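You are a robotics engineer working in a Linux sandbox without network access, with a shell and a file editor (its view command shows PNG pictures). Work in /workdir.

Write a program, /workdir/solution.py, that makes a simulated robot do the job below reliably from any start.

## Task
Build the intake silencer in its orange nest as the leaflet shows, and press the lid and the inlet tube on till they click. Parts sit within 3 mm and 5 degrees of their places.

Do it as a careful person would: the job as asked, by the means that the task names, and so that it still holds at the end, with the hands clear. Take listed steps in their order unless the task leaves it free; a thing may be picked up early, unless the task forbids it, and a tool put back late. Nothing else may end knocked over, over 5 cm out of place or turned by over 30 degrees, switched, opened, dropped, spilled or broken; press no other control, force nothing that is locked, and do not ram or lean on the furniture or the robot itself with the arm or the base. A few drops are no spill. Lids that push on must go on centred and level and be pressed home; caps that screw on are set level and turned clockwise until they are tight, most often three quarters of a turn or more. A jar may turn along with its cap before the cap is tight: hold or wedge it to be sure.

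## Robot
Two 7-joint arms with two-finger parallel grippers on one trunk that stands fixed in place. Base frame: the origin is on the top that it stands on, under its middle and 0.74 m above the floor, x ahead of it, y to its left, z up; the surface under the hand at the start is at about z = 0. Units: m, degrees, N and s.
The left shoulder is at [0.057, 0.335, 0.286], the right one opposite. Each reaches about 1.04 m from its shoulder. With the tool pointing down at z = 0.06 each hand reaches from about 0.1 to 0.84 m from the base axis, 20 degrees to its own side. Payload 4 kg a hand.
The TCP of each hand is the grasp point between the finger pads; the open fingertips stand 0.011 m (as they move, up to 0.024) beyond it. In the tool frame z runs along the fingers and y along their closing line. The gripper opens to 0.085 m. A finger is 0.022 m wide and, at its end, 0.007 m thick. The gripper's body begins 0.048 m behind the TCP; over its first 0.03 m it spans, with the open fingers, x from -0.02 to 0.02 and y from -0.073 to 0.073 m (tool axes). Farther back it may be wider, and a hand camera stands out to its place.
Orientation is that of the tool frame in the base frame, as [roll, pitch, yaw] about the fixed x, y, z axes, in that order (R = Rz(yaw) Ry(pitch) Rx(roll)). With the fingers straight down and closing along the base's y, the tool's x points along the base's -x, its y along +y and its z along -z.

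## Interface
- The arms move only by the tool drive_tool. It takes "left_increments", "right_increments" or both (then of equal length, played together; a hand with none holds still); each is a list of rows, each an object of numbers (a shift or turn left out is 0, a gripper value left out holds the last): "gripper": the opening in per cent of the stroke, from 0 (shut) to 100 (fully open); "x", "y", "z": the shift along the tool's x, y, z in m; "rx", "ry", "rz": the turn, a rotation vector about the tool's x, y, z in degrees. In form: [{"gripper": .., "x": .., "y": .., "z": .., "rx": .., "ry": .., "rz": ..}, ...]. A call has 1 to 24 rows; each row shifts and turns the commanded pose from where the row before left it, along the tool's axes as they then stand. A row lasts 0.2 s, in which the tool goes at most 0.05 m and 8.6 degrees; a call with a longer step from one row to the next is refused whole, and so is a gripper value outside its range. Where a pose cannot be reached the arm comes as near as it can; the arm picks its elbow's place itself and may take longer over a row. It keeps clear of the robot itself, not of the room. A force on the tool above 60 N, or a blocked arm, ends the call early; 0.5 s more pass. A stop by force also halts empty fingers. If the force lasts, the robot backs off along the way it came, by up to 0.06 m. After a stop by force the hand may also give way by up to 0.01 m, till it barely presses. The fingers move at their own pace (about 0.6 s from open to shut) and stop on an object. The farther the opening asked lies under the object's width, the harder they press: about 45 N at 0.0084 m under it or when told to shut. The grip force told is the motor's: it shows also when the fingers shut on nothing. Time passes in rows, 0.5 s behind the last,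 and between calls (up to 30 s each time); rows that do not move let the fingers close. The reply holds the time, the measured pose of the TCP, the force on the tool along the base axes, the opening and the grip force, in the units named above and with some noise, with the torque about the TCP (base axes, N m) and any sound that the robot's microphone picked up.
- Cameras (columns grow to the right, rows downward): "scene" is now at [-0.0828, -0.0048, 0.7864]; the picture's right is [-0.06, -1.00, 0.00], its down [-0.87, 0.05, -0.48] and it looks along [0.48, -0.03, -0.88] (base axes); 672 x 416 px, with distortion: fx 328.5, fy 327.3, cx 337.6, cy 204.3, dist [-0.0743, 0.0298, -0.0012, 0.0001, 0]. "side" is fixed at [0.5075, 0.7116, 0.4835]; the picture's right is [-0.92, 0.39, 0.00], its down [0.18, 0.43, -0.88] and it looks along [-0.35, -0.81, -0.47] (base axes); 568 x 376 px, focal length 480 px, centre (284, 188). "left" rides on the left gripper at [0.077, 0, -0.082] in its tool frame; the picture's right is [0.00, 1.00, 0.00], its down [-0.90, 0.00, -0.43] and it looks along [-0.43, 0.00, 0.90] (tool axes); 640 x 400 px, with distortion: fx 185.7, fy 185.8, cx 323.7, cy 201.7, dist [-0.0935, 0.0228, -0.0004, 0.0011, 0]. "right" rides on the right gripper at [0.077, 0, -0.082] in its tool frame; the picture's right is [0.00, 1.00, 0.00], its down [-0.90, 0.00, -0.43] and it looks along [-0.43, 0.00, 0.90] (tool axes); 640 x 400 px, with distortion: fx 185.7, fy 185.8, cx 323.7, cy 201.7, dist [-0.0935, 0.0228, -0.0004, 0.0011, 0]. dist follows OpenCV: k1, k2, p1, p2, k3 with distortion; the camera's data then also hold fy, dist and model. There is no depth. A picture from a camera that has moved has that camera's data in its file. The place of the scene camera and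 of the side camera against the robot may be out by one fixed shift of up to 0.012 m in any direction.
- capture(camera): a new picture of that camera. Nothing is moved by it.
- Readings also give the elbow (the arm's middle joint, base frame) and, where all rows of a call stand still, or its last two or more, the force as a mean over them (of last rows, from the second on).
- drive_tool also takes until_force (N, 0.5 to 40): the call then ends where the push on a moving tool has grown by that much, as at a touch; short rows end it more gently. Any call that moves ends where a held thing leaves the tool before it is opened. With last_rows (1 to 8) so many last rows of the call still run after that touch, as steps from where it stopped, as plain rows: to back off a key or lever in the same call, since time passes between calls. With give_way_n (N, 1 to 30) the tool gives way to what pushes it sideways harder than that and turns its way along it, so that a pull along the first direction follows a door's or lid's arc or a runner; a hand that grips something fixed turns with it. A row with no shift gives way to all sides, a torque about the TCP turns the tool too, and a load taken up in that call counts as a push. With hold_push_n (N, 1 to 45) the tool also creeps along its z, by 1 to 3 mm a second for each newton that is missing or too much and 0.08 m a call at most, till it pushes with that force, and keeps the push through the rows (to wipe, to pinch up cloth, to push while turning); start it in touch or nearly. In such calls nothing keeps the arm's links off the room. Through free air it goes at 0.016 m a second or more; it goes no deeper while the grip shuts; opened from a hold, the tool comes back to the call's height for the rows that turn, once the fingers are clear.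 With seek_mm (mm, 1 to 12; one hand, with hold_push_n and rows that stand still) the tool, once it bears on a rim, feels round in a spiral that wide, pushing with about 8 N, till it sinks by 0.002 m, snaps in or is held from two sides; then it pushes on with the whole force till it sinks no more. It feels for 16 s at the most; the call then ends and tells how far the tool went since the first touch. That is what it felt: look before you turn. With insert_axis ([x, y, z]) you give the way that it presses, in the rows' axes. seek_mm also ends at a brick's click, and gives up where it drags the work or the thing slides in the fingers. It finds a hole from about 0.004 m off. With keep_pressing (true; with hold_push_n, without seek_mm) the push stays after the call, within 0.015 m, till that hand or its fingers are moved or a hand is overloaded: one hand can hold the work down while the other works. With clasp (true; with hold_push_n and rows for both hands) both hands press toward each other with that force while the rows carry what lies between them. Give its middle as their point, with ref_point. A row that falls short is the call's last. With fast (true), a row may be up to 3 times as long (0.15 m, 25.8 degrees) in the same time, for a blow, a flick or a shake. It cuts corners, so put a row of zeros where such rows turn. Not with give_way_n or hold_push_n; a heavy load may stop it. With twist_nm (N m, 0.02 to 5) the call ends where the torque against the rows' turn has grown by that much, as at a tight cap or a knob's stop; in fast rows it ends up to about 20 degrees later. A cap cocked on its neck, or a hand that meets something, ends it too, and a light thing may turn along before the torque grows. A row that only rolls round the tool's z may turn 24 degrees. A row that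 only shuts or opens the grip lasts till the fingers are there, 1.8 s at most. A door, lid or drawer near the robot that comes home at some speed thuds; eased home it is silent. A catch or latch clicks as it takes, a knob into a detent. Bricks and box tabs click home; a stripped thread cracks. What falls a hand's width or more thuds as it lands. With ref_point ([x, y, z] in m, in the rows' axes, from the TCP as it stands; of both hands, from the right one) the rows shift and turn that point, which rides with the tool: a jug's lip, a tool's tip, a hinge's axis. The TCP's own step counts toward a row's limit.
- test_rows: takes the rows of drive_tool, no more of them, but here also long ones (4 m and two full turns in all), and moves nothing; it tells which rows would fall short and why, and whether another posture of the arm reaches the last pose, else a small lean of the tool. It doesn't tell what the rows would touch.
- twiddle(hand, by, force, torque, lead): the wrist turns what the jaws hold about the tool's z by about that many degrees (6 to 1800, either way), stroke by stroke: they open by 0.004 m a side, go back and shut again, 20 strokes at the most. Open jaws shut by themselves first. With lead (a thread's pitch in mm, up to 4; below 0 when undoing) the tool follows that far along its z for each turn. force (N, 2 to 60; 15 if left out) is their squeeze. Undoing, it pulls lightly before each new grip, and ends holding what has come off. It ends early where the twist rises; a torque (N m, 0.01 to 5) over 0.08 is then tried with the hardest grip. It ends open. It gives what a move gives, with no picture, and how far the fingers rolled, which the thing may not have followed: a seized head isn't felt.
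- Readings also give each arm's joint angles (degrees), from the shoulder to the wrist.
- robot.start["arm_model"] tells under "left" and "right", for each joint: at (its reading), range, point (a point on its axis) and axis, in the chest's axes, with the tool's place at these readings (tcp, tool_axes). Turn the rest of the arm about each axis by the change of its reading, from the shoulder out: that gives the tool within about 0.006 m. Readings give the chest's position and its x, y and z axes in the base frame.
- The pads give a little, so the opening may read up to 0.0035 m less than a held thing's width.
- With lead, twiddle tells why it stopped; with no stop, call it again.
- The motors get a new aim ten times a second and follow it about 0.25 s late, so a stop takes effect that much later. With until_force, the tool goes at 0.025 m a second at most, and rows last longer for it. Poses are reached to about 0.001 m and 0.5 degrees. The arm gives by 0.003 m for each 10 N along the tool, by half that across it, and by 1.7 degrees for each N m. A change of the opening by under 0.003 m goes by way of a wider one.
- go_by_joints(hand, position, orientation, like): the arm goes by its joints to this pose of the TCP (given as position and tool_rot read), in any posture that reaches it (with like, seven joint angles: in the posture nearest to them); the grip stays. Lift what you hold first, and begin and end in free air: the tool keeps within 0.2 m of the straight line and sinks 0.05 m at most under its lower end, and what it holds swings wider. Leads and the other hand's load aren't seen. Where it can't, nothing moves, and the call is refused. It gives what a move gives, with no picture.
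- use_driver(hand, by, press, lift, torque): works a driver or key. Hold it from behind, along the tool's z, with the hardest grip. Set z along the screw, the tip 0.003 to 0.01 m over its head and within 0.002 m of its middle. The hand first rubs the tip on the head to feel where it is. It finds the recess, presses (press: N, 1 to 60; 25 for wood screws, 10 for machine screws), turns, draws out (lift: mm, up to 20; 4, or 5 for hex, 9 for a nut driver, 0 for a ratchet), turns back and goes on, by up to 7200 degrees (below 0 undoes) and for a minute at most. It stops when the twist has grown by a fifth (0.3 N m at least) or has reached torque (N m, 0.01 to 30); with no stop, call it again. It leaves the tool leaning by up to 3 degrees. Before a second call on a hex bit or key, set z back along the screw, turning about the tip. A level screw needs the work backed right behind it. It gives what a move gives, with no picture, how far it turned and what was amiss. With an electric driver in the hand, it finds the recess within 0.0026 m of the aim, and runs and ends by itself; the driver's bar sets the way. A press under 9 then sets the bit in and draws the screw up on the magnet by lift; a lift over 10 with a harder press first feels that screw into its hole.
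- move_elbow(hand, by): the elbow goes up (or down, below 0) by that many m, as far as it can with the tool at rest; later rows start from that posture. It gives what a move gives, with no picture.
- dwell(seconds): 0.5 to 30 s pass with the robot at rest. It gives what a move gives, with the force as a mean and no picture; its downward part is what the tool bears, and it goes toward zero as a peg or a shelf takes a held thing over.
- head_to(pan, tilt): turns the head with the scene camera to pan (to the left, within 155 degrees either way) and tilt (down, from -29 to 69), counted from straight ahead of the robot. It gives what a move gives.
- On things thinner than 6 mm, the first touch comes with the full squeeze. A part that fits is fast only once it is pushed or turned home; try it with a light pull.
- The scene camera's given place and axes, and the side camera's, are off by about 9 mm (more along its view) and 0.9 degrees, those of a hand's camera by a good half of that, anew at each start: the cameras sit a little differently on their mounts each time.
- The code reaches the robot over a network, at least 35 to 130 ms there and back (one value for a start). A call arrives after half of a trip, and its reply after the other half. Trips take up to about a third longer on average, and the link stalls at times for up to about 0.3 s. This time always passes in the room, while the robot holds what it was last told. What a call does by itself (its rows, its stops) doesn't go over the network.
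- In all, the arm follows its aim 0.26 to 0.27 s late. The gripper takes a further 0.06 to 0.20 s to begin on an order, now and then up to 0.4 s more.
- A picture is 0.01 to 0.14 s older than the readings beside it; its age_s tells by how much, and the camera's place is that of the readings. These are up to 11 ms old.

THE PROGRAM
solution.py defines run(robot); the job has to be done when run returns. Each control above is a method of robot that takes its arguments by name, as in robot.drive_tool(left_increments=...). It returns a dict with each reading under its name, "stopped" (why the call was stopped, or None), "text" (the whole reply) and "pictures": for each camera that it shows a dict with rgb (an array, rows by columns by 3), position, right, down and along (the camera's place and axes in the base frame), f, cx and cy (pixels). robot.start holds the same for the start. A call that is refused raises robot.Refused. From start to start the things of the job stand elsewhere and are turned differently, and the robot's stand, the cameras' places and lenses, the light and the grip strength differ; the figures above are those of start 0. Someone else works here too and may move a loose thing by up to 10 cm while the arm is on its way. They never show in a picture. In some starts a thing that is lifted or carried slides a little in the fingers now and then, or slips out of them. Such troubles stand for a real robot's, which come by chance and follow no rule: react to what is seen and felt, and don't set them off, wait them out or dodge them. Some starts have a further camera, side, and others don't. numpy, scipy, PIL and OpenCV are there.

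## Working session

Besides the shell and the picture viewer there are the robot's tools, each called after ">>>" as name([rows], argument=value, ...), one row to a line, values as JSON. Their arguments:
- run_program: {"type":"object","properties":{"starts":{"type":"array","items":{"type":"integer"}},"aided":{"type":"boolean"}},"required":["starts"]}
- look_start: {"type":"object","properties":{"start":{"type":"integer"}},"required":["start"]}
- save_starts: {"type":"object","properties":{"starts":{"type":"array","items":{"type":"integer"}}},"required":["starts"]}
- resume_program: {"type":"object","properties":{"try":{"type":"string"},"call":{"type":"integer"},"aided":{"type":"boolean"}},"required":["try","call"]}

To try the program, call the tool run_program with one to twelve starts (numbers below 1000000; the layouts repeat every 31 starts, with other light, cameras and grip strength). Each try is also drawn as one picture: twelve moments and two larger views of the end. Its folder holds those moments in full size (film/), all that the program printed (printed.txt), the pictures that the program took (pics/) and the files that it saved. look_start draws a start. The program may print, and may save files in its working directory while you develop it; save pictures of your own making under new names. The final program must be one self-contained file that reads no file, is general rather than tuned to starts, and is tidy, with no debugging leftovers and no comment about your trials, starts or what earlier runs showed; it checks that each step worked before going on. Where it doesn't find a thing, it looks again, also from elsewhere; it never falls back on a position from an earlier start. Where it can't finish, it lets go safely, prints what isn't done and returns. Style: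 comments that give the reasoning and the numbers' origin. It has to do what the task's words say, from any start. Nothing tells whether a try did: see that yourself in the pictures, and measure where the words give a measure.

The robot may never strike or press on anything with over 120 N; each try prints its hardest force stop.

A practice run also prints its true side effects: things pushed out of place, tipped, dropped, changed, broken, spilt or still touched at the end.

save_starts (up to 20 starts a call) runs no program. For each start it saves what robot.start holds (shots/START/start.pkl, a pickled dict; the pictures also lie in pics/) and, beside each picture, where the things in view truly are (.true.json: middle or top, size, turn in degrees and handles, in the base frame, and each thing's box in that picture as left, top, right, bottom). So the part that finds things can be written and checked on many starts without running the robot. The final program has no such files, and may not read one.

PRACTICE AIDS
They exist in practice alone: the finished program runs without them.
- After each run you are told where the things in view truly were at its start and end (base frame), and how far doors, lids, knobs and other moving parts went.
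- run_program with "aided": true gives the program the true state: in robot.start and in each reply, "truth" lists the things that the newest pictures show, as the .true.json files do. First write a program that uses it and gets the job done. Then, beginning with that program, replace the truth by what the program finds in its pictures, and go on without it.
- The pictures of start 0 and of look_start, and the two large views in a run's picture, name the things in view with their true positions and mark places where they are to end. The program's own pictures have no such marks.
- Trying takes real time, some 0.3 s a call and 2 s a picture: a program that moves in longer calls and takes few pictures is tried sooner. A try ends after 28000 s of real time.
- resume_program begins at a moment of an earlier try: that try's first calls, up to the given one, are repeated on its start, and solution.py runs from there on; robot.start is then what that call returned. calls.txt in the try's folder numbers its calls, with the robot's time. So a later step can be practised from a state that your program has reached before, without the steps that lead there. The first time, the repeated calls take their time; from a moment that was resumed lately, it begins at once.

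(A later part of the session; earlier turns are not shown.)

```bash
cd /workdir; cat src/e_world.py src/f_arm.py
```

```text
# --------------------------------------------------------------------------- what stands where

# The robot's own mast: its foot, the plate on top of that, and the pole that leans back to the head.
MAST = [Cylinder([0, 0, 0], [0, 0, 0.095], 0.05, margin=5 * MM),
        box(np.zeros(3), 0.0, [-0.11, -0.025, 0.09], [0.087, 0.025, 0.118], margin=5 * MM),
        Cylinder([0, 0, 0.11], [-0.13, 0, 0.8], 0.02, margin=10 * MM)]
TABLE = Block([UP], [np.zeros(3)])

# Freedoms of a fit: each row is a shift and a turn, as large as the error to be expected.
SLIDING = np.diag([3 * MM, 3 * MM, 0, 0, 0, 5 * DEG])[[0, 1, 5]]
FREE = np.diag([5 * MM] * 3 + [10 * DEG] * 3)
FALLEN = heading(DEG * np.arange(0, 180, 15))  # axes of a part on its side

Find = namedtuple('Find', 'score part state')


class Bench:
    """The latest knowledge of the nest, the parts and whatever is in the way."""

    def __init__(self, nest, leaflet, mat):
        self.nest, self.leaflet, self.mat = nest, leaflet, mat
        self.board = None
        self.states = {}
        self.seated = []

    def move(self, offset):
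        """Shifts everything but the nest."""
        self.leaflet, self.mat = self.leaflet._replace(origin=self.leaflet.origin + offset), self.mat + offset
        self.board = self.board and self.board._replace(origin=self.board.origin + offset)
        self.states = {part: state._replace(foot=state.foot + offset) for part, state in self.states.items()}

    def home(self, part):
        return State(self.nest.origin + part.seat * UP, UP)

    def furniture(self):
        """Leaflet, wall and mast. The margins cover the head camera's error of a centimetre or two."""
        back, side = heading(self.leaflet.yaw), heading(self.leaflet.yaw + np.pi / 2)
        sheet = -back * np.sin(LEAFLET_SLOPE) + UP * np.cos(LEAFLET_SLOPE)
        faces = [0 * back, side * LEAFLET_WIDTH / 2, -side * LEAFLET_WIDTH / 2, back * LEAFLET_DEPTH, UP * LEAFLET_TOP]
        toward = heading(self.nest.yaw)
        return MAST + [Block([sheet, side, -side, back, UP], self.leaflet.origin + faces, margin=15 * MM),
                       Block([-toward], [toward * (self.mat @ toward).max()])]

    def ring(self):
        return Cylinder(self.nest.origin, self.nest.origin + RING_TOP * UP, RING_RADIUS, RING_BORE)

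    def things(self, skip=None):
        """The nest, the peg board with its boss, and the parts."""
        solids = [box(*self.nest, PLATE_LOW, PLATE_HIGH), self.ring()]
        for screw in self.nest.origin + SCREWS @ spin(self.nest.yaw).T:
            solids.append(Cylinder(screw, screw + SCREW_TOP * UP, SCREW_RADIUS))
        if self.board:
            solids += [box(*self.board, BOARD_LOW, BOARD_HIGH, margin=0.5 * MM), box(*self.board, BOSS_LOW, BOSS_HIGH)]
        return solids + [part.solid(state) for part, state in self.states.items() if part is not skip]

    def covers(self, part, near):
        """Whatever may hide some of a part that is at this point."""
        return [self.ring()] * int(norm(near - self.nest.origin) < 0.09) + [
            other.solid(state) for other, state in self.states.items()
            if other is not part and norm(other.middle(state) - near) < 0.09
            and (other in self.seated or norm((other.middle(state) - near)[:2]) > 0.7 * (part.radius + other.radius))]

    def floor(self, point):
        """Height of the surface under a point; in the nest that is the next part's seat."""
        if 0 < len(self.seated) < len(PARTS) and norm((point - self.nest.origin)[:2]) < BOWL.bore:
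            return PARTS[len(self.seated)].seat
        for spot, low, high in self.slabs():
            if outside_rectangle(*((point - spot.origin) @ spin(spot.yaw))[:2], low, high) < 0:
                return high[2]
        return 0.0

    def on_mat(self, points):
        """How far inside the mat's edge these points lie."""
        sides = unit(np.roll(self.mat, -1, 0) - self.mat)
        return -clearance([Block(np.cross(sides, UP), self.mat)], points)

    def resting(self, part, point, axis):
        """The state of a part that stands or lies with its middle over a point."""
        height = part.height / 2 if abs(axis[2]) > 0.5 else part.radius
        return State(np.r_[point[:2], self.floor(point) + height] - axis * part.height / 2, axis)

    def slabs(self):
        """The nest's plate and the peg board, each as its spot and two corners."""
        return [(self.nest, PLATE_LOW, PLATE_HIGH)] + [(self.board, BOARD_LOW, BOARD_HIGH)] * bool(self.board)

    def loose_colour(self, part, view):
        """Where a view shows the part's colour, leaving out the white of the board and of the plate's glare."""
        image = view.materials[part.colour] * view.usable
        for spot, low, high in self.slabs() * (part.colour == WHITE):
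            pixels = view.project(spot.origin + grid(*np.linspace(low - 2 * MM, high + MM, 4).T) @ spin(spot.yaw).T)
            cv2.fillConvexPoly(image, cv2.convexHull(pixels.astype(np.int32)), 0)
        return image

    def blobs(self, part, views, centre, reach):
        """Places within reach that have the part's colour and about its size, the clearest first."""
        step = 2 * MM
        size = 2 * int(reach / step) + 61
        corner = np.r_[centre[:2] - step * (size // 2), 0.6 * part.height]
        seen = sum(view.plan_view(view.usable, corner, size, step) for view in views)
        plan = sum(view.plan_view(self.loose_colour(part, view), corner, size, step) for view in views)
        plan /= np.maximum(seen, 1)
        width = 0.6 * part.radius / step
        response = cv2.GaussianBlur(plan, (0, 0), width) - cv2.GaussianBlur(plan, (0, 0), 2.5 * width)
        peaks = np.argwhere((response > 0.06) & (response == cv2.dilate(response, np.ones((11, 11)))))
        peaks = peaks[np.argsort(-response[tuple(peaks.T)])]
        points = corner + step * np.c_[peaks, np.zeros(len(peaks))]
        points = points[(norm((points - centre)[:, :2]) < reach) & (self.on_mat(points) > 0)]
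        return points[np.any([self.open_to(view.position, points) for view in views], 0)]

    def blind_spots(self, part, centre, reach):
        """Where colour does not give a part away: in the dark ring, or white on the board or the plate."""
        points = [self.nest.origin]
        for spot, low, high in self.slabs() * (part.colour == WHITE):
            across = [np.linspace(a + 0.01, b - 0.01, int((b - a) / 0.022) + 1) for a, b in zip(low[:2], high[:2])]
            points += list(spot.origin + grid(*across, [0]) @ spin(spot.yaw).T)
        return [point for point in points if norm((point - centre)[:2]) < reach]

    def open_to(self, cameras, points):
        """Whether no furniture stands between camera and point. Only the head's own pole is farther than 0.4 m."""
        reach = np.minimum(0.9 * norm(cameras - points), 0.4)[..., None] * unit(cameras - points)
        return clearance(self.furniture(), points + np.linspace(0, 1, 30)[:, None, None] * reach).min(0) > -8 * MM

    def match(self, part, views, points, axes):
        """Resting poses with one of these axes within 12 mm of one of these points, the best first."""
        shifts, finds = grid(*[np.arange(-12, 12.1, 2) * MM] * 2, [0]), []
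        for point, axis in itertools.product(points, axes):
            state = self.resting(part, point, axis)
            scores = part.rate(views, state, shifts, self.covers(part, part.middle(state)))
            finds.append(Find(scores.max(), part, self.resting(part, part.middle(state) + shifts[scores.argmax()], axis)))
        best = []
        for find in sorted(finds, key=lambda find: -find.score):
            if all(norm(find.state.foot - other.state.foot) > 4 * MM for other in best):
                best.append(find)
        return best

    def measure(self, part, views, state, free=SLIDING):
        """Fits a part's edges within some freedoms, and scores the result."""
        covers = self.covers(part, part.middle(state))
        state, fit = part.refine(views, state, covers, free)
        score = np.sqrt(fit * part.rate(views, state, np.zeros((1, 3)), covers)[0])
        return Find(score * (1 - 0.1 * (state.axis[2] < -0.5)), part, state)  # upside down is the rarer case

    def search(self, part, views, centre, reach, any_pose):
        """Measured poses of a part: upright, and until one is convincing, fallen or propped up as well."""
        blobs, blind, finds = [*self.blobs(part, views, centre, reach)[:4]], self.blind_spots(part, centre, reach), []
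        for points, axes in [(blobs + blind, [UP])] + [(blobs, FALLEN), (blind, FALLEN)] * any_pose:
            rough = [find.state for find in self.match(part, views, points, axes)[:3] if find.score > 0.3]
            measured = [self.measure(part, views, state) for state in rough + [*map(part.flipped, rough)] * any_pose]
            finds += measured
            for find in sorted(measured, key=lambda find: -find.score)[:3 * any_pose]:
                propped = self.measure(part, views, self.measure(part, views, find.state, FREE).state, FREE)
                if part.corners(propped.state)[:, 2].min() > -2 * MM:
                    finds.append(propped._replace(score=propped.score - 0.08))  # more freedom always fits better
            if any(find.score > 0.65 for find in finds):
                break
        return finds

    def identify(self, views, centre, reach, wanted=None):
        """The best account of the loose parts within reach, no two of them in one place."""
        return apart([find for part in PARTS[len(self.seated):]
                      for find in self.search(part, views, centre, reach, part is wanted)])

    def glimpse(self, view):
        """Rough places of the loose parts in a distant view, the likeliest first."""
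        centre, reach, finds = self.nest.origin, 0.55, []
        for part in PARTS[len(self.seated):]:
            finds += self.match(part, [view], self.blobs(part, [view], centre, reach)[:8], [UP])
            # From this far a part in a blind spot is a mere guess: the board's boss looks much like the core.
            finds += [find._replace(score=0.6 * find.score)
                      for find in self.match(part, [view], self.blind_spots(part, centre, reach), [UP])]
        return sorted(finds, key=lambda find: -find.score)

    def find_board(self, views, centre, reach):
        """Places the peg board, if the first of these views shows it within reach."""
        spot, score = match_flat(views[0], centre, reach, BOARD_HIGH[2], board_pattern, DEG * np.arange(0, 180, 6))
        glare = norm(spot.origin - self.nest.origin) < PLATE_HIGH[0] + BOARD_HIGH[1]  # the plate can shine as white
        if score > 0.55 and not glare and self.open_to(views[0].position, spot.origin[None] + BOARD_HIGH[2] * UP)[0]:
            x, fit = fit_edges([*spot.origin[:2], spot.yaw], np.array([5 * MM, 5 * MM, 5 * DEG]),
                               lambda x: (views, np.r_[x[:2], 0], spin(x[2])), board_outline, (3, 2, 1.5))
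            if fit > 0.4:
                self.board = Spot(np.r_[x[:2], 0], x[2])

    def blocker(self, part):
        """A later part that stands or lies where this one is to go."""
        for other in PARTS[PARTS.index(part) + 1:]:
            if other in self.states:
                if norm((other.corners(self.states[other]) - self.nest.origin)[:, :2]).min() < RING_BORE + MM:
                    return other
        return None

    def free_spots(self, part, near):
        """Open places on the mat round the nest for setting a part down, the handiest first."""
        ring = grid(np.arange(0.13, 0.26, 0.03), DEG * np.arange(0, 360, 15))
        spots = self.nest.origin + ring[:, :1] * heading(ring[:, 1])
        room = np.minimum(clearance(self.things(part) + self.furniture(), spots + 5 * MM * UP), self.on_mat(spots))
        cost = norm(spots - near) + ring[:, 0] - 6 * np.minimum(room, 0.1)
        return spots[np.argsort(cost)[room[np.argsort(cost)] > part.radius + 0.025]]


def apart(finds):
    """The best find of each part, as far as they leave each other room."""
    chosen = {}
    for find in sorted(finds, key=lambda find: -find.score):
        if find.part not in chosen and all(
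                norm(find.part.middle(find.state) - other.part.middle(other.state)) > 0.7 * (find.part.radius + other.part.radius)
                for other in chosen.values()):
            chosen[find.part] = find
    return chosen


# ------------------------------------------------------------------------------------ the arms

FULL_GAP = 0.085
PAD_HALF_WIDTH = 11 * MM
WRIST_TO_TCP = 0.31
HEADROOM = 16 * MM  # under a carried part: enough if it slides a centimetre, little if it falls
RISE, CROSS, DROP = 3, 20, 4  # poses in the three legs of a path

Route = namedtuple('Route', 'path hover joints goal')


def tip_reach(gap):
    """How far the fingertips stand beyond the TCP: they swing on 57 mm links, from 11 mm open to 24 shut."""
    return np.sqrt(0.0571 ** 2 - (0.0376 - (FULL_GAP - gap) / 2) ** 2) - 0.032


def finger_points(gap):
    """Points on the faces of one finger (+y), from the tip to the knuckle, in tool axes."""
    stations = [(0, 11, 7), (12, 11, 9), (25, 11, 11), (37, 14, 19), (48, 20, 31)]  # back from the tip, half width, thickness
    return np.array([[side * half * MM, gap / 2 + layer * thick * MM, tip_reach(gap) - back * MM]
                     for back, half, thick in stations for layer in (0, 1) for side in (-1, 0, 1)])


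def hand_shape(gaps, slack=0.0):
    """Spheres (middles in tool axes, radii) that fill the hand at each of these openings, less some slack."""
    half = np.concatenate([finger_points(gap) for gap in gaps] + [grid([-0.02, 0.02], [0.05, 0.073], [-0.05, -0.08])])
    body = np.array([[0, 0, -0.1, 0.04], [0, 0, -0.14, 0.045], [0, 0, -0.19, 0.048], [0, 0, -0.25, 0.048],
                     [0.083, 0, -0.095, 0.032], [0.06, 0, -0.13, 0.03], [0.06, 0, -0.18, 0.035]])  # wrist, camera, brackets
    return np.r_[half, half * [1, -1, 1], body[:, :3]], np.r_[np.zeros(2 * len(half)), body[:, 3]] - slack


class Arm:
    """One arm: its readings, a model that predicts its moves, and the calls that make them."""

    def __init__(self, job, name):
        self.job, self.name = job, name
        start = job.robot.start
        model, chest = start['arm_model'][name], np.array(start['chest position'])
        self.zero, self.limits = np.radians(model['at']), np.radians(model['range'])
        self.points, self.directions = model['point'] + chest, unit(np.array(model['axis'], float))
        self.tcp, self.tcp_axes = model['tcp'] + chest, np.array(model['tool_axes']).T
        self.shoulder = self.points[1]
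        self.column = Cylinder(self.points[0] * [1, 1, 0], np.r_[self.points[0, :2], self.shoulder[2] + 0.05], 0.055)
        self.camera = (start['pictures'][name]['position'] - self.position) @ self.axes
        self.mount = self.nest = None  # the camera's mounting error and the nest as this arm sees it
        self.rest = self.joints  # where it waits while the other arm works
        self.aim = self.position, self.axes  # the commanded pose, from which the next rows count

    # Readings.

    def read(self, what):
        return np.array(self.job.reading[f'{self.name}_{what}'], float)

    @property
    def position(self):
        return self.read('position')

    @property
    def axes(self):
        return Rotation.from_euler('xyz', self.read('tool_rot'), degrees=True).as_matrix()

    @property
    def pose(self):
        x, y, z = self.axes.T
        return np.r_[self.position, np.arctan2(-y[0], y[1]), np.arctan2(x[2], -z[2])]

    @property
    def joints(self):
        return np.radians(self.read('joint angles'))

    @property
    def gap(self):
        return float(np.clip(self.read('finger_gap'), 0, FULL_GAP))

    @property
    def give(self):
        """How far a load pushes the tool off its commanded place: 0.3 mm a newton along it, half that across."""
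        force = self.read('force')
        return self.axes @ ([0.15 * MM, 0.15 * MM, 0.3 * MM] * (force @ self.axes)) * (norm(force) > 4)  # less is noise

    # The model.

    def forward(self, joints):
        """TCP, tool axes, and a point and the direction of each joint's axis, for rows of joint angles."""
        turn, shift = np.tile(np.eye(3), (len(joints), 1, 1)), np.zeros((len(joints), 3))
        points, directions = [], []
        for point, direction, angle in zip(self.points, self.directions, (joints - self.zero).T):
            points.append(turn @ point + shift)
            directions.append(turn @ direction)
            turn = turn @ Rotation.from_rotvec(angle[:, None] * direction).as_matrix()
            shift = points[-1] - turn @ point
        return turn @ self.tcp + shift, turn @ self.tcp_axes, np.stack(points, 1), np.stack(directions, 1)

    def follow(self, joints, poses):
        """Goes to nearby poses with the least joint motion, as the controller does."""
        wanted = tool_axes(poses)
        for _ in range(2):
            tcp, axes, points, directions = self.forward(joints)
            error = np.c_[poses[:, :3] - tcp, 0.5 * np.cross(axes, wanted, axis=1).sum(2)]
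            slopes = np.concatenate([np.cross(directions, tcp[:, None] - points), directions], 2)
            pull = np.linalg.solve(slopes.transpose(0, 2, 1) @ slopes + 1e-5 * np.eye(6), error[..., None])
            joints = joints + (slopes @ pull)[..., 0]
        return joints, points, norm(error[:, :3])

    def solids(self):
        """This arm, at rest, as an obstacle for the other."""
        tcp, _, points, _ = self.forward(self.rest[None])
        shoulder, elbow, wrist = points[0, [1, 3, 5]]
        return [self.column, Cylinder(shoulder, elbow, 0.05, margin=0.02), Cylinder(elbow, wrist, 0.05, margin=0.02),
                Cylinder(wrist, tcp[0], 0.09, margin=0.025)]

    def room(self, poses, shape, solids):
        """Least distance between the solids and the hand at each pose."""
        middles, radii = shape
        points = poses[..., None, :3] + middles @ np.swapaxes(tool_axes(poses), -1, -2)
        return (clearance(solids, points) - radii).min(-1)

    def routes(self, goals, costs, shape, solids, drop=0.0, load=None, start=None, batches=8):
        """Yields paths that the model can play through to one of the goals, the cheapest first.

        A path rises straight up, crosses over, and comes straight down by at least drop. shape is
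        that of the hand, load that of a held part, and start is a route to carry on from.
        """
        pose, joints = (start.path[-1], start.joints) if start else (self.pose, self.joints)
        large = self.job.bench.furniture() + self.job.other(self).solids() + [self.column]
        everything = [TABLE] + solids + large

        # The elbow's limits keep the wrist between 0.26 and 0.72 m from the shoulder.
        stretch = norm(goals[:, :3] - WRIST_TO_TCP * tool_axes(goals)[..., 2] - self.shoulder)
        index = np.flatnonzero((stretch > 0.26) & (stretch < 0.72))
        costs = costs + 2 * ramp(stretch, 0.3, 0.26) + 2 * ramp(stretch, 0.68, 0.72)
        index = index[np.argsort(costs[index])][:600]
        index = index[self.room(goals[index], shape, everything) > 0.5 * MM]
        costs[index] += ramp(self.room(goals[index], shape, large), 0.04, 0)

        # A yaw can be reached turning either way; the last joint, which does most of that, ends at 175 degrees.
        index, laps, lift, bow = grid(index, [-1, 0, 1], [0, 0.025, 0.06, 0.12, 0.22], [0, 0.1, -0.1, 0.2, -0.2]).T
        index = index.astype(int)
        ends = goals[index]
        turn = wrap(ends[:, 3] - pose[3]) + 2 * np.pi * laps
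        ends[:, 3] = pose[3] + turn
        here, there = (pose[:3] - self.shoulder), (ends[:, :3] - self.shoulder).T
        sense = np.sign(self.directions[6] @ self.tcp_axes[:, 2])  # the two arms count that joint opposite ways
        roll = sense * joints[6] - turn + wrap(np.arctan2(there[1], there[0]) - np.arctan2(here[1], here[0]))
        order = np.argsort(costs[index] + 0.15 * np.abs(turn) + 0.12 * roll ** 2 + 0.3 * np.abs(ends[:, 4] - pose[4])
                           + 2 * norm(ends[:, :3] - pose[:3]) + 3 * lift + 3 * np.abs(bow))
        order = order[np.abs(roll[order]) < 165 * DEG]

        served = set()
        for batch in np.split(order, 20 * np.arange(1, batches + 1) ** 3)[:batches]:
            batch = batch[::max(1, len(batch) // 60) | 1]  # later batches range wider and sample thinner
            paths = lay_paths(pose, ends[batch], lift[batch], drop, bow[batch])
            fine = self.clear(paths, shape, load, everything) if len(batch) else []
            if np.any(fine):
                for path, goal, end, good in zip(paths[fine], index[batch][fine], *self.play(joints, paths[fine], large)):
                    if good and goal not in served:
                        served.add(goal)
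                        yield Route(path, path[-1, 2] + drop, end, goal)

    def clear(self, paths, shape, load, solids):
        """Whether the hand stays free: by 12 mm while crossing, and no worse than at the start while rising."""
        room = self.room(paths, shape, solids)
        fine = (room[:, :RISE].min(1) > np.minimum(room[:, 0], 0) - MM) & (room[:, RISE + CROSS:].min(1) > 0)
        fine &= room[:, RISE:RISE + CROSS].min(1) > 12 * MM
        if load:
            fine &= self.room(paths[:, RISE:RISE + CROSS], load, solids).min(1) > HEADROOM - MM
        return fine

    def play(self, start, paths, solids):
        """The joints at the end of each path, and whether the arm gets there freely and with margin."""
        joints, good = np.tile(start, (len(paths), 1)), np.ones(len(paths), bool)
        low = np.minimum(self.limits[:, 0] + 5 * DEG, start - 0.5 * DEG)
        high = np.maximum(self.limits[:, 1] - 5 * DEG, start + 0.5 * DEG)
        shares, least = np.linspace(0, 1, 5)[:, None, None], None
        for poses in paths.transpose(1, 0, 2):
            before = joints
            joints, points, error = self.follow(joints, poses)
            shoulder, elbow, wrist = points[:, 1], points[:, 3], points[:, 5]
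            links = np.r_[elbow + 0.5 * shares * (shoulder - elbow), elbow + shares * (wrist - elbow)]
            room = clearance(solids, links).min(0) - 0.05  # the links are 0.1 m thick
            least = np.minimum(room - 5 * MM, 0) if least is None else least
            good &= (room > least) & (error < 0.02) & ((joints > low) & (joints < high)).all(1)
            good &= np.abs(joints - before).max(1) < 25 * DEG  # more means a singular posture is near
        return joints, good

    # Moves.

    def rows(self, frames):
        """The rows that lead from the commanded pose through frames, each a position and tool axes."""
        rows = []
        for (position, axes), (target, turned) in zip([self.aim] + frames, frames):
            step = np.r_[(target - position) @ axes, Rotation.from_matrix(axes.T @ turned).as_rotvec(degrees=True)]
            rows.append(dict(zip(('x', 'y', 'z', 'rx', 'ry', 'rz'), step.tolist())))
        return rows

    def play_rows(self, rows, **options):
        """Says whether the rows ended at a touch that was asked for. Any other stop is an upset."""
        stop = self.job.call('drive_tool', **{f'{self.name}_increments': rows}, **options)
        if stop and (not options or 'left the tool' in stop):
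            self.aim = self.position, self.axes
            raise Upset(stop.split(';')[0])
        return bool(stop)

    def drive(self, frames, gap=None, **options):
        """Goes through frames and keeps track of the commanded pose; says whether a touch ended that."""
        grip = {} if gap is None else {'gripper': 100 * min(gap / FULL_GAP, 1.0)}
        for first in range(0, len(frames), 24):
            touched = self.play_rows([row | grip for row in self.rows(frames[first:first + 24])], **options)
            position, axes = frames[first:first + 24][-1]
            if touched:  # guarded moves are vertical, and the aim stays on their line
                self.aim = np.r_[position[:2], self.position[2]], axes
                return True
            # Each move lands about half a millimetre off at random, so one reading is only part of the truth.
            miss, turn = self.position - self.give - position, Rotation.from_matrix(axes.T @ self.axes).as_rotvec()
            trust = 0.4 if norm(miss) < 2.5 * MM else 1.0
            self.aim = position + trust * miss, axes @ Rotation.from_rotvec(trust * turn).as_matrix()
        return False

    def allowed(self, *routes):
        """Asks the controller, which knows the robot's own body better than the model does."""
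        keys = [RISE - 1, *range(RISE + 1, RISE + CROSS, 2), -1]  # twelve rows a route
        rows = self.rows([frame(pose) for route in routes for pose in route.path[keys]])
        return 'fall short' not in self.job.robot.test_rows(**{f'{self.name}_increments': rows})['text']

    def travel(self, route, gap=None, step=0.04):
        """Follows a route as far as its hover height, easing in and out so that the arm's lag cuts no corner."""
        path, poses = route.path.copy(), []
        path[RISE + CROSS:, 2] = np.maximum(path[RISE + CROSS:, 2], route.hover)
        for leg in (path[:RISE], path[RISE - 1:RISE + CROSS], path[RISE + CROSS - 1:]):
            change = np.diff(leg, axis=0)
            effort = np.r_[0, np.cumsum(np.maximum(norm(change[:, :3]) / step, norm(change[:, 3:]) / (7.5 * DEG)))]
            if effort[-1] > 0.02:
                count = int(effort[-1]) + 3
                pace = np.minimum(np.minimum(np.arange(count), np.arange(count)[::-1]) + 0.6, 1.6) / 1.6
                along = np.cumsum(pace) / pace.sum() * effort[-1]
                poses += list(np.stack([np.interp(along, effort, column) for column in leg.T], 1))
        self.drive([frame(pose) for pose in poses + [path[-1]] * 2], gap)
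        if norm(self.position - path[-1, :3]) > 0.012 or angle_between(self.axes[:, 2], frame(path[-1])[1][:, 2]) > 4 * DEG:
            raise Upset(f'the {self.name} arm fell short')

    def plumb(self, height, step, over=None, **options):
        """Moves straight up or down to a height in rows of at most step, exactly over a pose if one is given."""
        position, axes = self.aim if over is None else frame(over)
        heights = np.linspace(self.aim[0][2], height, int(abs(height - self.aim[0][2]) / step) + 2)
        return self.drive([(np.r_[position[:2], z], axes) for z in [*heights, height]], **options)

    def seek(self, force):
        """Feels round for the way in, straight down, and then pushes with this force."""
        self.play_rows([{'x': 0.0}] * 4, hold_push_n=force, seek_mm=3, insert_axis=(-UP @ self.axes).tolist())
        self.aim = self.position - self.give, self.axes

    def open_to(self, gap):
        self.play_rows([{'gripper': 100 * min(gap / FULL_GAP, 1.0)}])

    def picture(self):
        """A picture of this hand's camera, with the fingers marked as not usable."""
        view = View(self.job.robot.capture(camera=self.name)['pictures'][self.name])
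        view = view if self.mount is None else view.remounted(self.mount)
        finger = np.r_[finger_points(self.gap), grid([-0.02, 0.02], [0.0, 0.073], [-0.07])]
        for piece, side in itertools.product((finger[:18], finger[12:30], finger[24:]), (1, -1)):
            pixels = view.project(self.position + (piece * [1, side, 1]) @ self.axes.T)
            cv2.fillConvexPoly(view.usable, cv2.convexHull(np.round(pixels).astype(np.int32)), 0)
        view.usable = cv2.erode(view.usable, np.ones((15, 15) if self.mount is None else (5, 5)))
        return view


def frame(pose):
    return pose[:3], tool_axes(pose)


def lay_paths(start, goals, lift, drop, bow):
    """Paths from one pose to many: up by lift, over (bowed sideways by bow), and down by drop or more."""
    first, last = np.tile(start, (len(goals), 1)), goals.copy()
    first[:, 2] += lift
    last[:, 2] = np.where(lift > 0.03, np.maximum(last[:, 2] + drop, first[:, 2]), last[:, 2] + drop)
    cross = np.linspace(first, last, CROSS + 1, axis=1)[:, 1:]
    along = np.linspace(0, 1, CROSS + 1)[1:, None]
    cross[..., :3] += 4 * along * (1 - along) * (bow[:, None] * unit(np.cross(UP, (last - first)[:, :3])))[:, None]
    return np.concatenate([np.linspace(np.tile(start, (len(goals), 1)), first, RISE, axis=1), cross,
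                           np.linspace(last, goals, DROP + 1, axis=1)[:, 1:]], 1)
```

```bash
cd /workdir; sed -n 1,280p src/g_job.py
```

```text
# ------------------------------------------------------------------------------------- gripping

YAWS = DEG * np.arange(0, 360, 15)
RELEASE = 6 * MM  # the fingers open by this much to let go; more would touch the bowl's wall round the core
SURE = 0.55  # a measured part is believed when more than half of its edges and colours agree

Plan = namedtuple('Plan', 'route width spare direct cost')
Load = namedtuple('Load', 'part grip width')  # grip is the part's state in tool axes


def poses_holding(point, local, yaw, lean):
    """Tool poses with these yaws and leans that bring a point given in tool axes to a point of the bench."""
    poses = np.c_[np.zeros((len(yaw), 3)), yaw, lean]
    poses[:, :3] = point - (tool_axes(poses) @ np.asarray(local)[..., None])[..., 0]
    return poses


def grasps(part, state, floor, by_ends):
    """Tool poses that grip a part across its axis, or a lying one by its ends, and what each costs."""
    course = np.arctan2(state.axis[1], state.axis[0])
    if by_ends:
        width, over = part.height, 6 * MM
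        yaw, lean, rank = grid(course + DEG * np.array([90, -90]), DEG * np.array([0, 20, -20, 40]), [0]).T
        heights = np.full(len(yaw), part.height / 2)
    else:
        width, over = part.width, part.over
        yaws = YAWS if abs(state.axis[2]) > 0.995 else [course, course + np.pi]
        leans = DEG * np.array([0, 10, -10, 20, -20, 30, -30, 45, -45, 55, 65])
        yaw, lean, rank = grid(yaws, leans, np.arange(len(part.grips))).T
        heights = part.grips[rank.astype(int)]
    poses = poses_holding(state.foot + heights[:, None] * state.axis, [0, 0, tip_reach(width) - over], yaw, lean)
    corner = poses[:, 2] - tip_reach(width) * np.cos(lean) - PAD_HALF_WIDTH * np.abs(np.sin(lean))
    poses[:, 2] += np.maximum(floor + 2 * MM - corner, 0)  # the pads' lowest corner stays 2 mm off the surface
    return poses, 3 * np.abs(lean) + 0.4 * rank, width


def in_hand(part, state, position, axes, by_ends):
    """A part's state in tool axes once the pads have centred and squared it."""
    middle, axis = (part.middle(state) - position) @ axes * [1, 0, 1], state.axis @ axes
    axis = unit(axis * ([0, 1, 0] if by_ends else [1, 0, 1]))
    return State(middle - axis * part.height / 2, axis)


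def upright_lean(grip):
    """The lean of the tool at which the held part stands upright."""
    return np.arctan2(grip.axis[0], -grip.axis[2]) if abs(grip.axis[1]) < 0.5 else np.pi


def load_shape(part, grip):
    """Points round a held part; a thin one is widened so that nothing slips between two poses of a path."""
    height, share_out, angle = grid([0, part.height], [0.5, 1], YAWS[::2]).T
    points = (share_out * max(part.radius, 0.014))[:, None] * heading(angle) + height[:, None] * UP
    return grip.foot + points @ axes_along(grip.axis).T, np.zeros(len(points))


# -------------------------------------------------------------------------------------- the job

class Job:
    def __init__(self, robot):
        self.robot, self.reading = robot, robot.start
        self.arms = [Arm(self, name) for name in HANDS]
        self.arm = self.bench = self.load = None  # the arm at work, what is known of the bench, what is held
        self.head_offset = np.zeros(3)
        self.last_seen = {}
        self.clicked = False  # whether the part that is being fitted has been heard to click

    def call(self, tool, **arguments):
        try:
            self.reading = getattr(self.robot, tool)(**arguments)
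        except self.robot.Refused as refusal:
            raise Upset(str(refusal)) from refusal
        sounds = ' '.join(line for line in self.reading['text'].splitlines() if line.startswith('heard'))
        self.clicked |= 'snap' in sounds or 'click' in sounds
        return self.reading['stopped']

    def other(self, arm):
        return self.arms[arm is self.arms[0]]

    def build(self):
        self.find_bench()
        for self.arm in self.arms:
            self.persist(self.park)
        self.survey(next(self.head_views()))
        first = min(self.arms, key=lambda arm: norm(arm.shoulder - self.last_seen.get(BOWL, self.bench.nest.origin)))
        for arm in (self.other(first), first):  # both now, while the ring is still empty
            self.persist(self.calibrate, arm)
        for part in PARTS[1:]:  # nothing is carried before it is known what is in the way
            if part not in self.bench.states:
                self.persist(self.locate, part)
        rounds = dict.fromkeys(PARTS, 0)
        while len(self.bench.seated) < len(PARTS):
            part = PARTS[len(self.bench.seated)]
            rounds[part] += 1
            if rounds[part] > 12:  # turning a part over takes three rounds, and each mishap one more
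                raise Stuck(f'the {part.name} would not go in')
            try:
                self.advance(part)
            except Upset as upset:
                self.recover(upset)

    def persist(self, step, *arguments):
        for _ in range(3):
            try:
                return step(*arguments)
            except Upset as upset:
                self.recover(upset)
        raise Stuck(f'the {self.arm.name} arm could not {step.__name__}')

    def advance(self, part):
        """One round of the work on a part."""
        blocker = self.bench.blocker(part)
        if blocker:
            self.transfer(blocker, may_seat=False)
        elif part.snaps and self.clicked or self.transfer(part):
            if part.snaps and not self.clicked:
                self.push_home(part)
            self.confirm(part)

    # Moving about.

    def go(self, goals, costs, gap, drop=0.0):
        """Takes the cheapest route that model and controller both accept; gives the goal that it leads to."""
        arm = self.arm
        routes = arm.routes(goals, costs, hand_shape([arm.gap, gap]), self.bench.things(), drop)
        route = next(filter(arm.allowed, itertools.islice(routes, 12)), None)
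        if route is None:
            raise Upset(f'no way for the {arm.name} arm')
        arm.travel(route, gap)
        return route.path[-1]

    def park(self):
        """High over the leaflet and out to the arm's own side, where it hides little from the head."""
        arm = self.arm
        goals = grid([0.3, 0.36, 0.42], np.sign(arm.shoulder[1]) * np.array([0.2, 0.26, 0.32, 0.38]), [0.34],
                     DEG * np.array([150, 180, 210]), [0])
        self.go(goals, 15 * (0.38 - np.abs(goals[:, 1])) + 3 * np.abs(goals[:, 0] - 0.36), FULL_GAP)
        arm.rest = arm.joints

    def make_way(self):
        if self.arm and norm(self.arm.joints - self.arm.rest) > 2 * DEG:
            self.park()

    def use(self, arm):
        if arm is not self.arm:
            self.make_way()
        self.arm = arm
        self.bench.nest = arm.nest or self.bench.nest

    def look(self, point, earlier=(), distance=0.15, turned=False):
        """A hand picture of a point, from another direction than the earlier ones, or with the hand turned.

        The camera looks 25 degrees off the tool's axis, toward the fingers; the point is kept near the
        middle of the picture, where the calibration is best. The open fingers stay above any loose part.
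        """
        arm = self.arm
        yaw, lean, ahead, aside, extra = grid(YAWS, DEG * np.array([-15, 0, 15, 30, 45]), DEG * np.array([5, 22]),
                                              DEG * np.array([-20, 0, 20]), [0, 0.015, 0.04, 0.1]).T
        ray = unit(np.c_[-np.tan(ahead), np.tan(aside), np.ones(len(yaw))])
        goals = poses_holding(point, arm.camera + (distance + extra)[:, None] * ray, yaw, lean)
        cameras = goals[:, :3] + tool_axes(goals) @ arm.camera
        slant = angle_between(cameras - point, UP)
        good = (slant < 45 * DEG) & (goals[:, 2] > 0.075) & self.bench.open_to(cameras, point)
        costs = 20 * extra + np.abs(lean) + 2 * np.abs(slant - 25 * DEG) + np.abs(aside) + 1.5 * np.abs(ahead - 22 * DEG)
        stack = [part.solid(self.bench.home(part)) for part in self.bench.seated]
        if stack and norm((point - self.bench.nest.origin)[:2]) > RING_BORE:
            costs += 3 * ~in_sight(cameras, np.tile(point, (len(cameras), 1)), stack)
        for view in earlier:
            good &= angle_between(cameras - point, view.position - point) > 25 * DEG
        if turned:
            turn = np.min([np.abs(wrap(yaw - np.arctan2(-view.axes[0, 0], view.axes[1, 0]))) for view in earlier], 0)
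            costs += 3 * ramp(turn, 80 * DEG, 0)
        self.go(goals[good], costs[good], FULL_GAP)
        return arm.picture()

    def look_twice(self, point, distance=0.15):
        first = self.look(point, [], distance)
        return [first, self.look(point, [first], distance)]

    # Finding things.

    def head_views(self):
        """The head's picture as it stands, and then, as long as more are asked for, with the head turned."""
        for pan, tilt in ((None, None), (30, 62), (-30, 62), (0, 45), (0, 60)):
            self.make_way()
            if pan is not None:
                self.call('head_to', pan=pan, tilt=tilt)
            view = View(self.robot.capture(camera='scene')['pictures']['scene'])
            view.position = view.position + self.head_offset
            yield view

    def find_bench(self):
        for view in itertools.chain([View(self.robot.start['pictures']['scene'])], self.head_views()):
            nest, _ = match_flat(view, (0.42, 0), 0.45, PLATE_TOP, nest_pattern, YAWS)
            nest, score = match_flat(view, nest.origin, 0.02, PLATE_TOP, nest_pattern, nest.yaw + DEG * np.arange(-12, 13, 3))
            if score > 0.4:
                leaflet, score = find_leaflet(view, nest)
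                if score > 0.35:
                    self.bench = Bench(nest, leaflet, find_mat(view, nest))
                    return
        raise Stuck('the nest and the leaflet were not found')

    def survey(self, view):
        """Notes the peg board, and the parts of unknown place that the head shows clearly; gives all its guesses."""
        bench = self.bench
        if not bench.board:
            bench.find_board([view], bench.nest.origin, 0.45)
        guesses = bench.glimpse(view)
        for part, find in apart(guesses).items():
            if find.score > 0.7 and part not in bench.states:
                self.note(part, find.state)
        return guesses

    def note(self, part, state):
        self.bench.states[part], self.last_seen[part] = state, part.middle(state)

    def calibrate(self, arm):
        """Four or more views of the nest, far and near, with the hand turned a quarter round each time."""
        self.use(arm)
        bench, views = self.bench, []
        for distance in (0.24, 0.15, 0.22, 0.14, 0.2, 0.16):
            views.append(self.look(bench.nest.origin + PLATE_TOP * UP, views[-2:], distance, turned=bool(views)))
            if len(views) >= 4:
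                mount, nest, fit = calibrate(views, bench.nest)
                if fit > 0.75:
                    break
        if fit < 0.6:
            raise Upset(f'the {arm.name} camera does not agree with itself about the nest')
        if self.other(arm).mount is None:  # whatever the head saw is off by about as much as the nest was
            self.head_offset = nest.origin - bench.nest.origin
            bench.move(self.head_offset)
            self.last_seen = {part: point + self.head_offset for part, point in self.last_seen.items()}
        arm.mount, arm.nest, bench.nest = mount, nest, nest
        self.study([view.remounted(mount) for view in views[::-1]], nest.origin)

    def study(self, views, point, wanted=None):
        """Measures and notes whatever these views show round a point; gives the wanted part's state."""
        self.bench.find_board(views, point, 0.13)
        finds = self.bench.identify(views, point, 0.13, wanted)
        states = {part: find.state for part, find in finds.items() if find.score > SURE}
        for part, state in states.items():
            self.note(part, state)
        return states.get(wanted)

    def inspect(self, part, point):
        """Looks at a point from two sides; gives the part's state if it is thereabouts."""
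        state = self.study(self.look_twice(point), point, part)
        if state and norm(part.middle(state) - point) > 0.04:  # too near the picture's edge for a good measure
            state = self.study(self.look_twice(part.middle(state)), part.middle(state), part)
        return state

    def leads(self, part):
        """Places to look for a part: where it was, where the head sees its like, and at last all round the nest."""
        bench = self.bench
        if part in self.last_seen:
            yield self.last_seen[part]
        for view in self.head_views():
            known = [other.middle(state) for other, state in bench.states.items() if other is not part]
            points = [part.middle(find.state) for find in self.survey(view) if find.part is part]
            yield from [point for point in points if all(norm(point - other) > 0.025 for other in known)][:3]
        yield from (spot.origin + 0.025 * UP for spot, _, _ in bench.slabs())
        for point in bench.nest.origin + np.r_[0.16 * heading(YAWS[::4]), 0.32 * heading(YAWS[::2])] + 0.02 * UP:
            if bench.on_mat(point) > 0 and clearance(bench.furniture(), point) > 0.02:
                yield point

    def locate(self, part):
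        """Finds a part and measures it with the camera of the arm that is to take it."""
        visits = []
        for point in self.leads(part):
            if sum(norm(point - old) < 0.03 for old in visits) > 1:  # a second look may succeed; a third will not
                continue
            visits.append(point)
            guess = self.bench.states.get(part) or self.bench.resting(part, point, UP)
            for arm in self.ranked_arms(part, guess):
                try:
                    self.use(arm)
                    state = self.inspect(part, point)
                except Upset as upset:
                    self.recover(upset)
                    continue
                if state:
```

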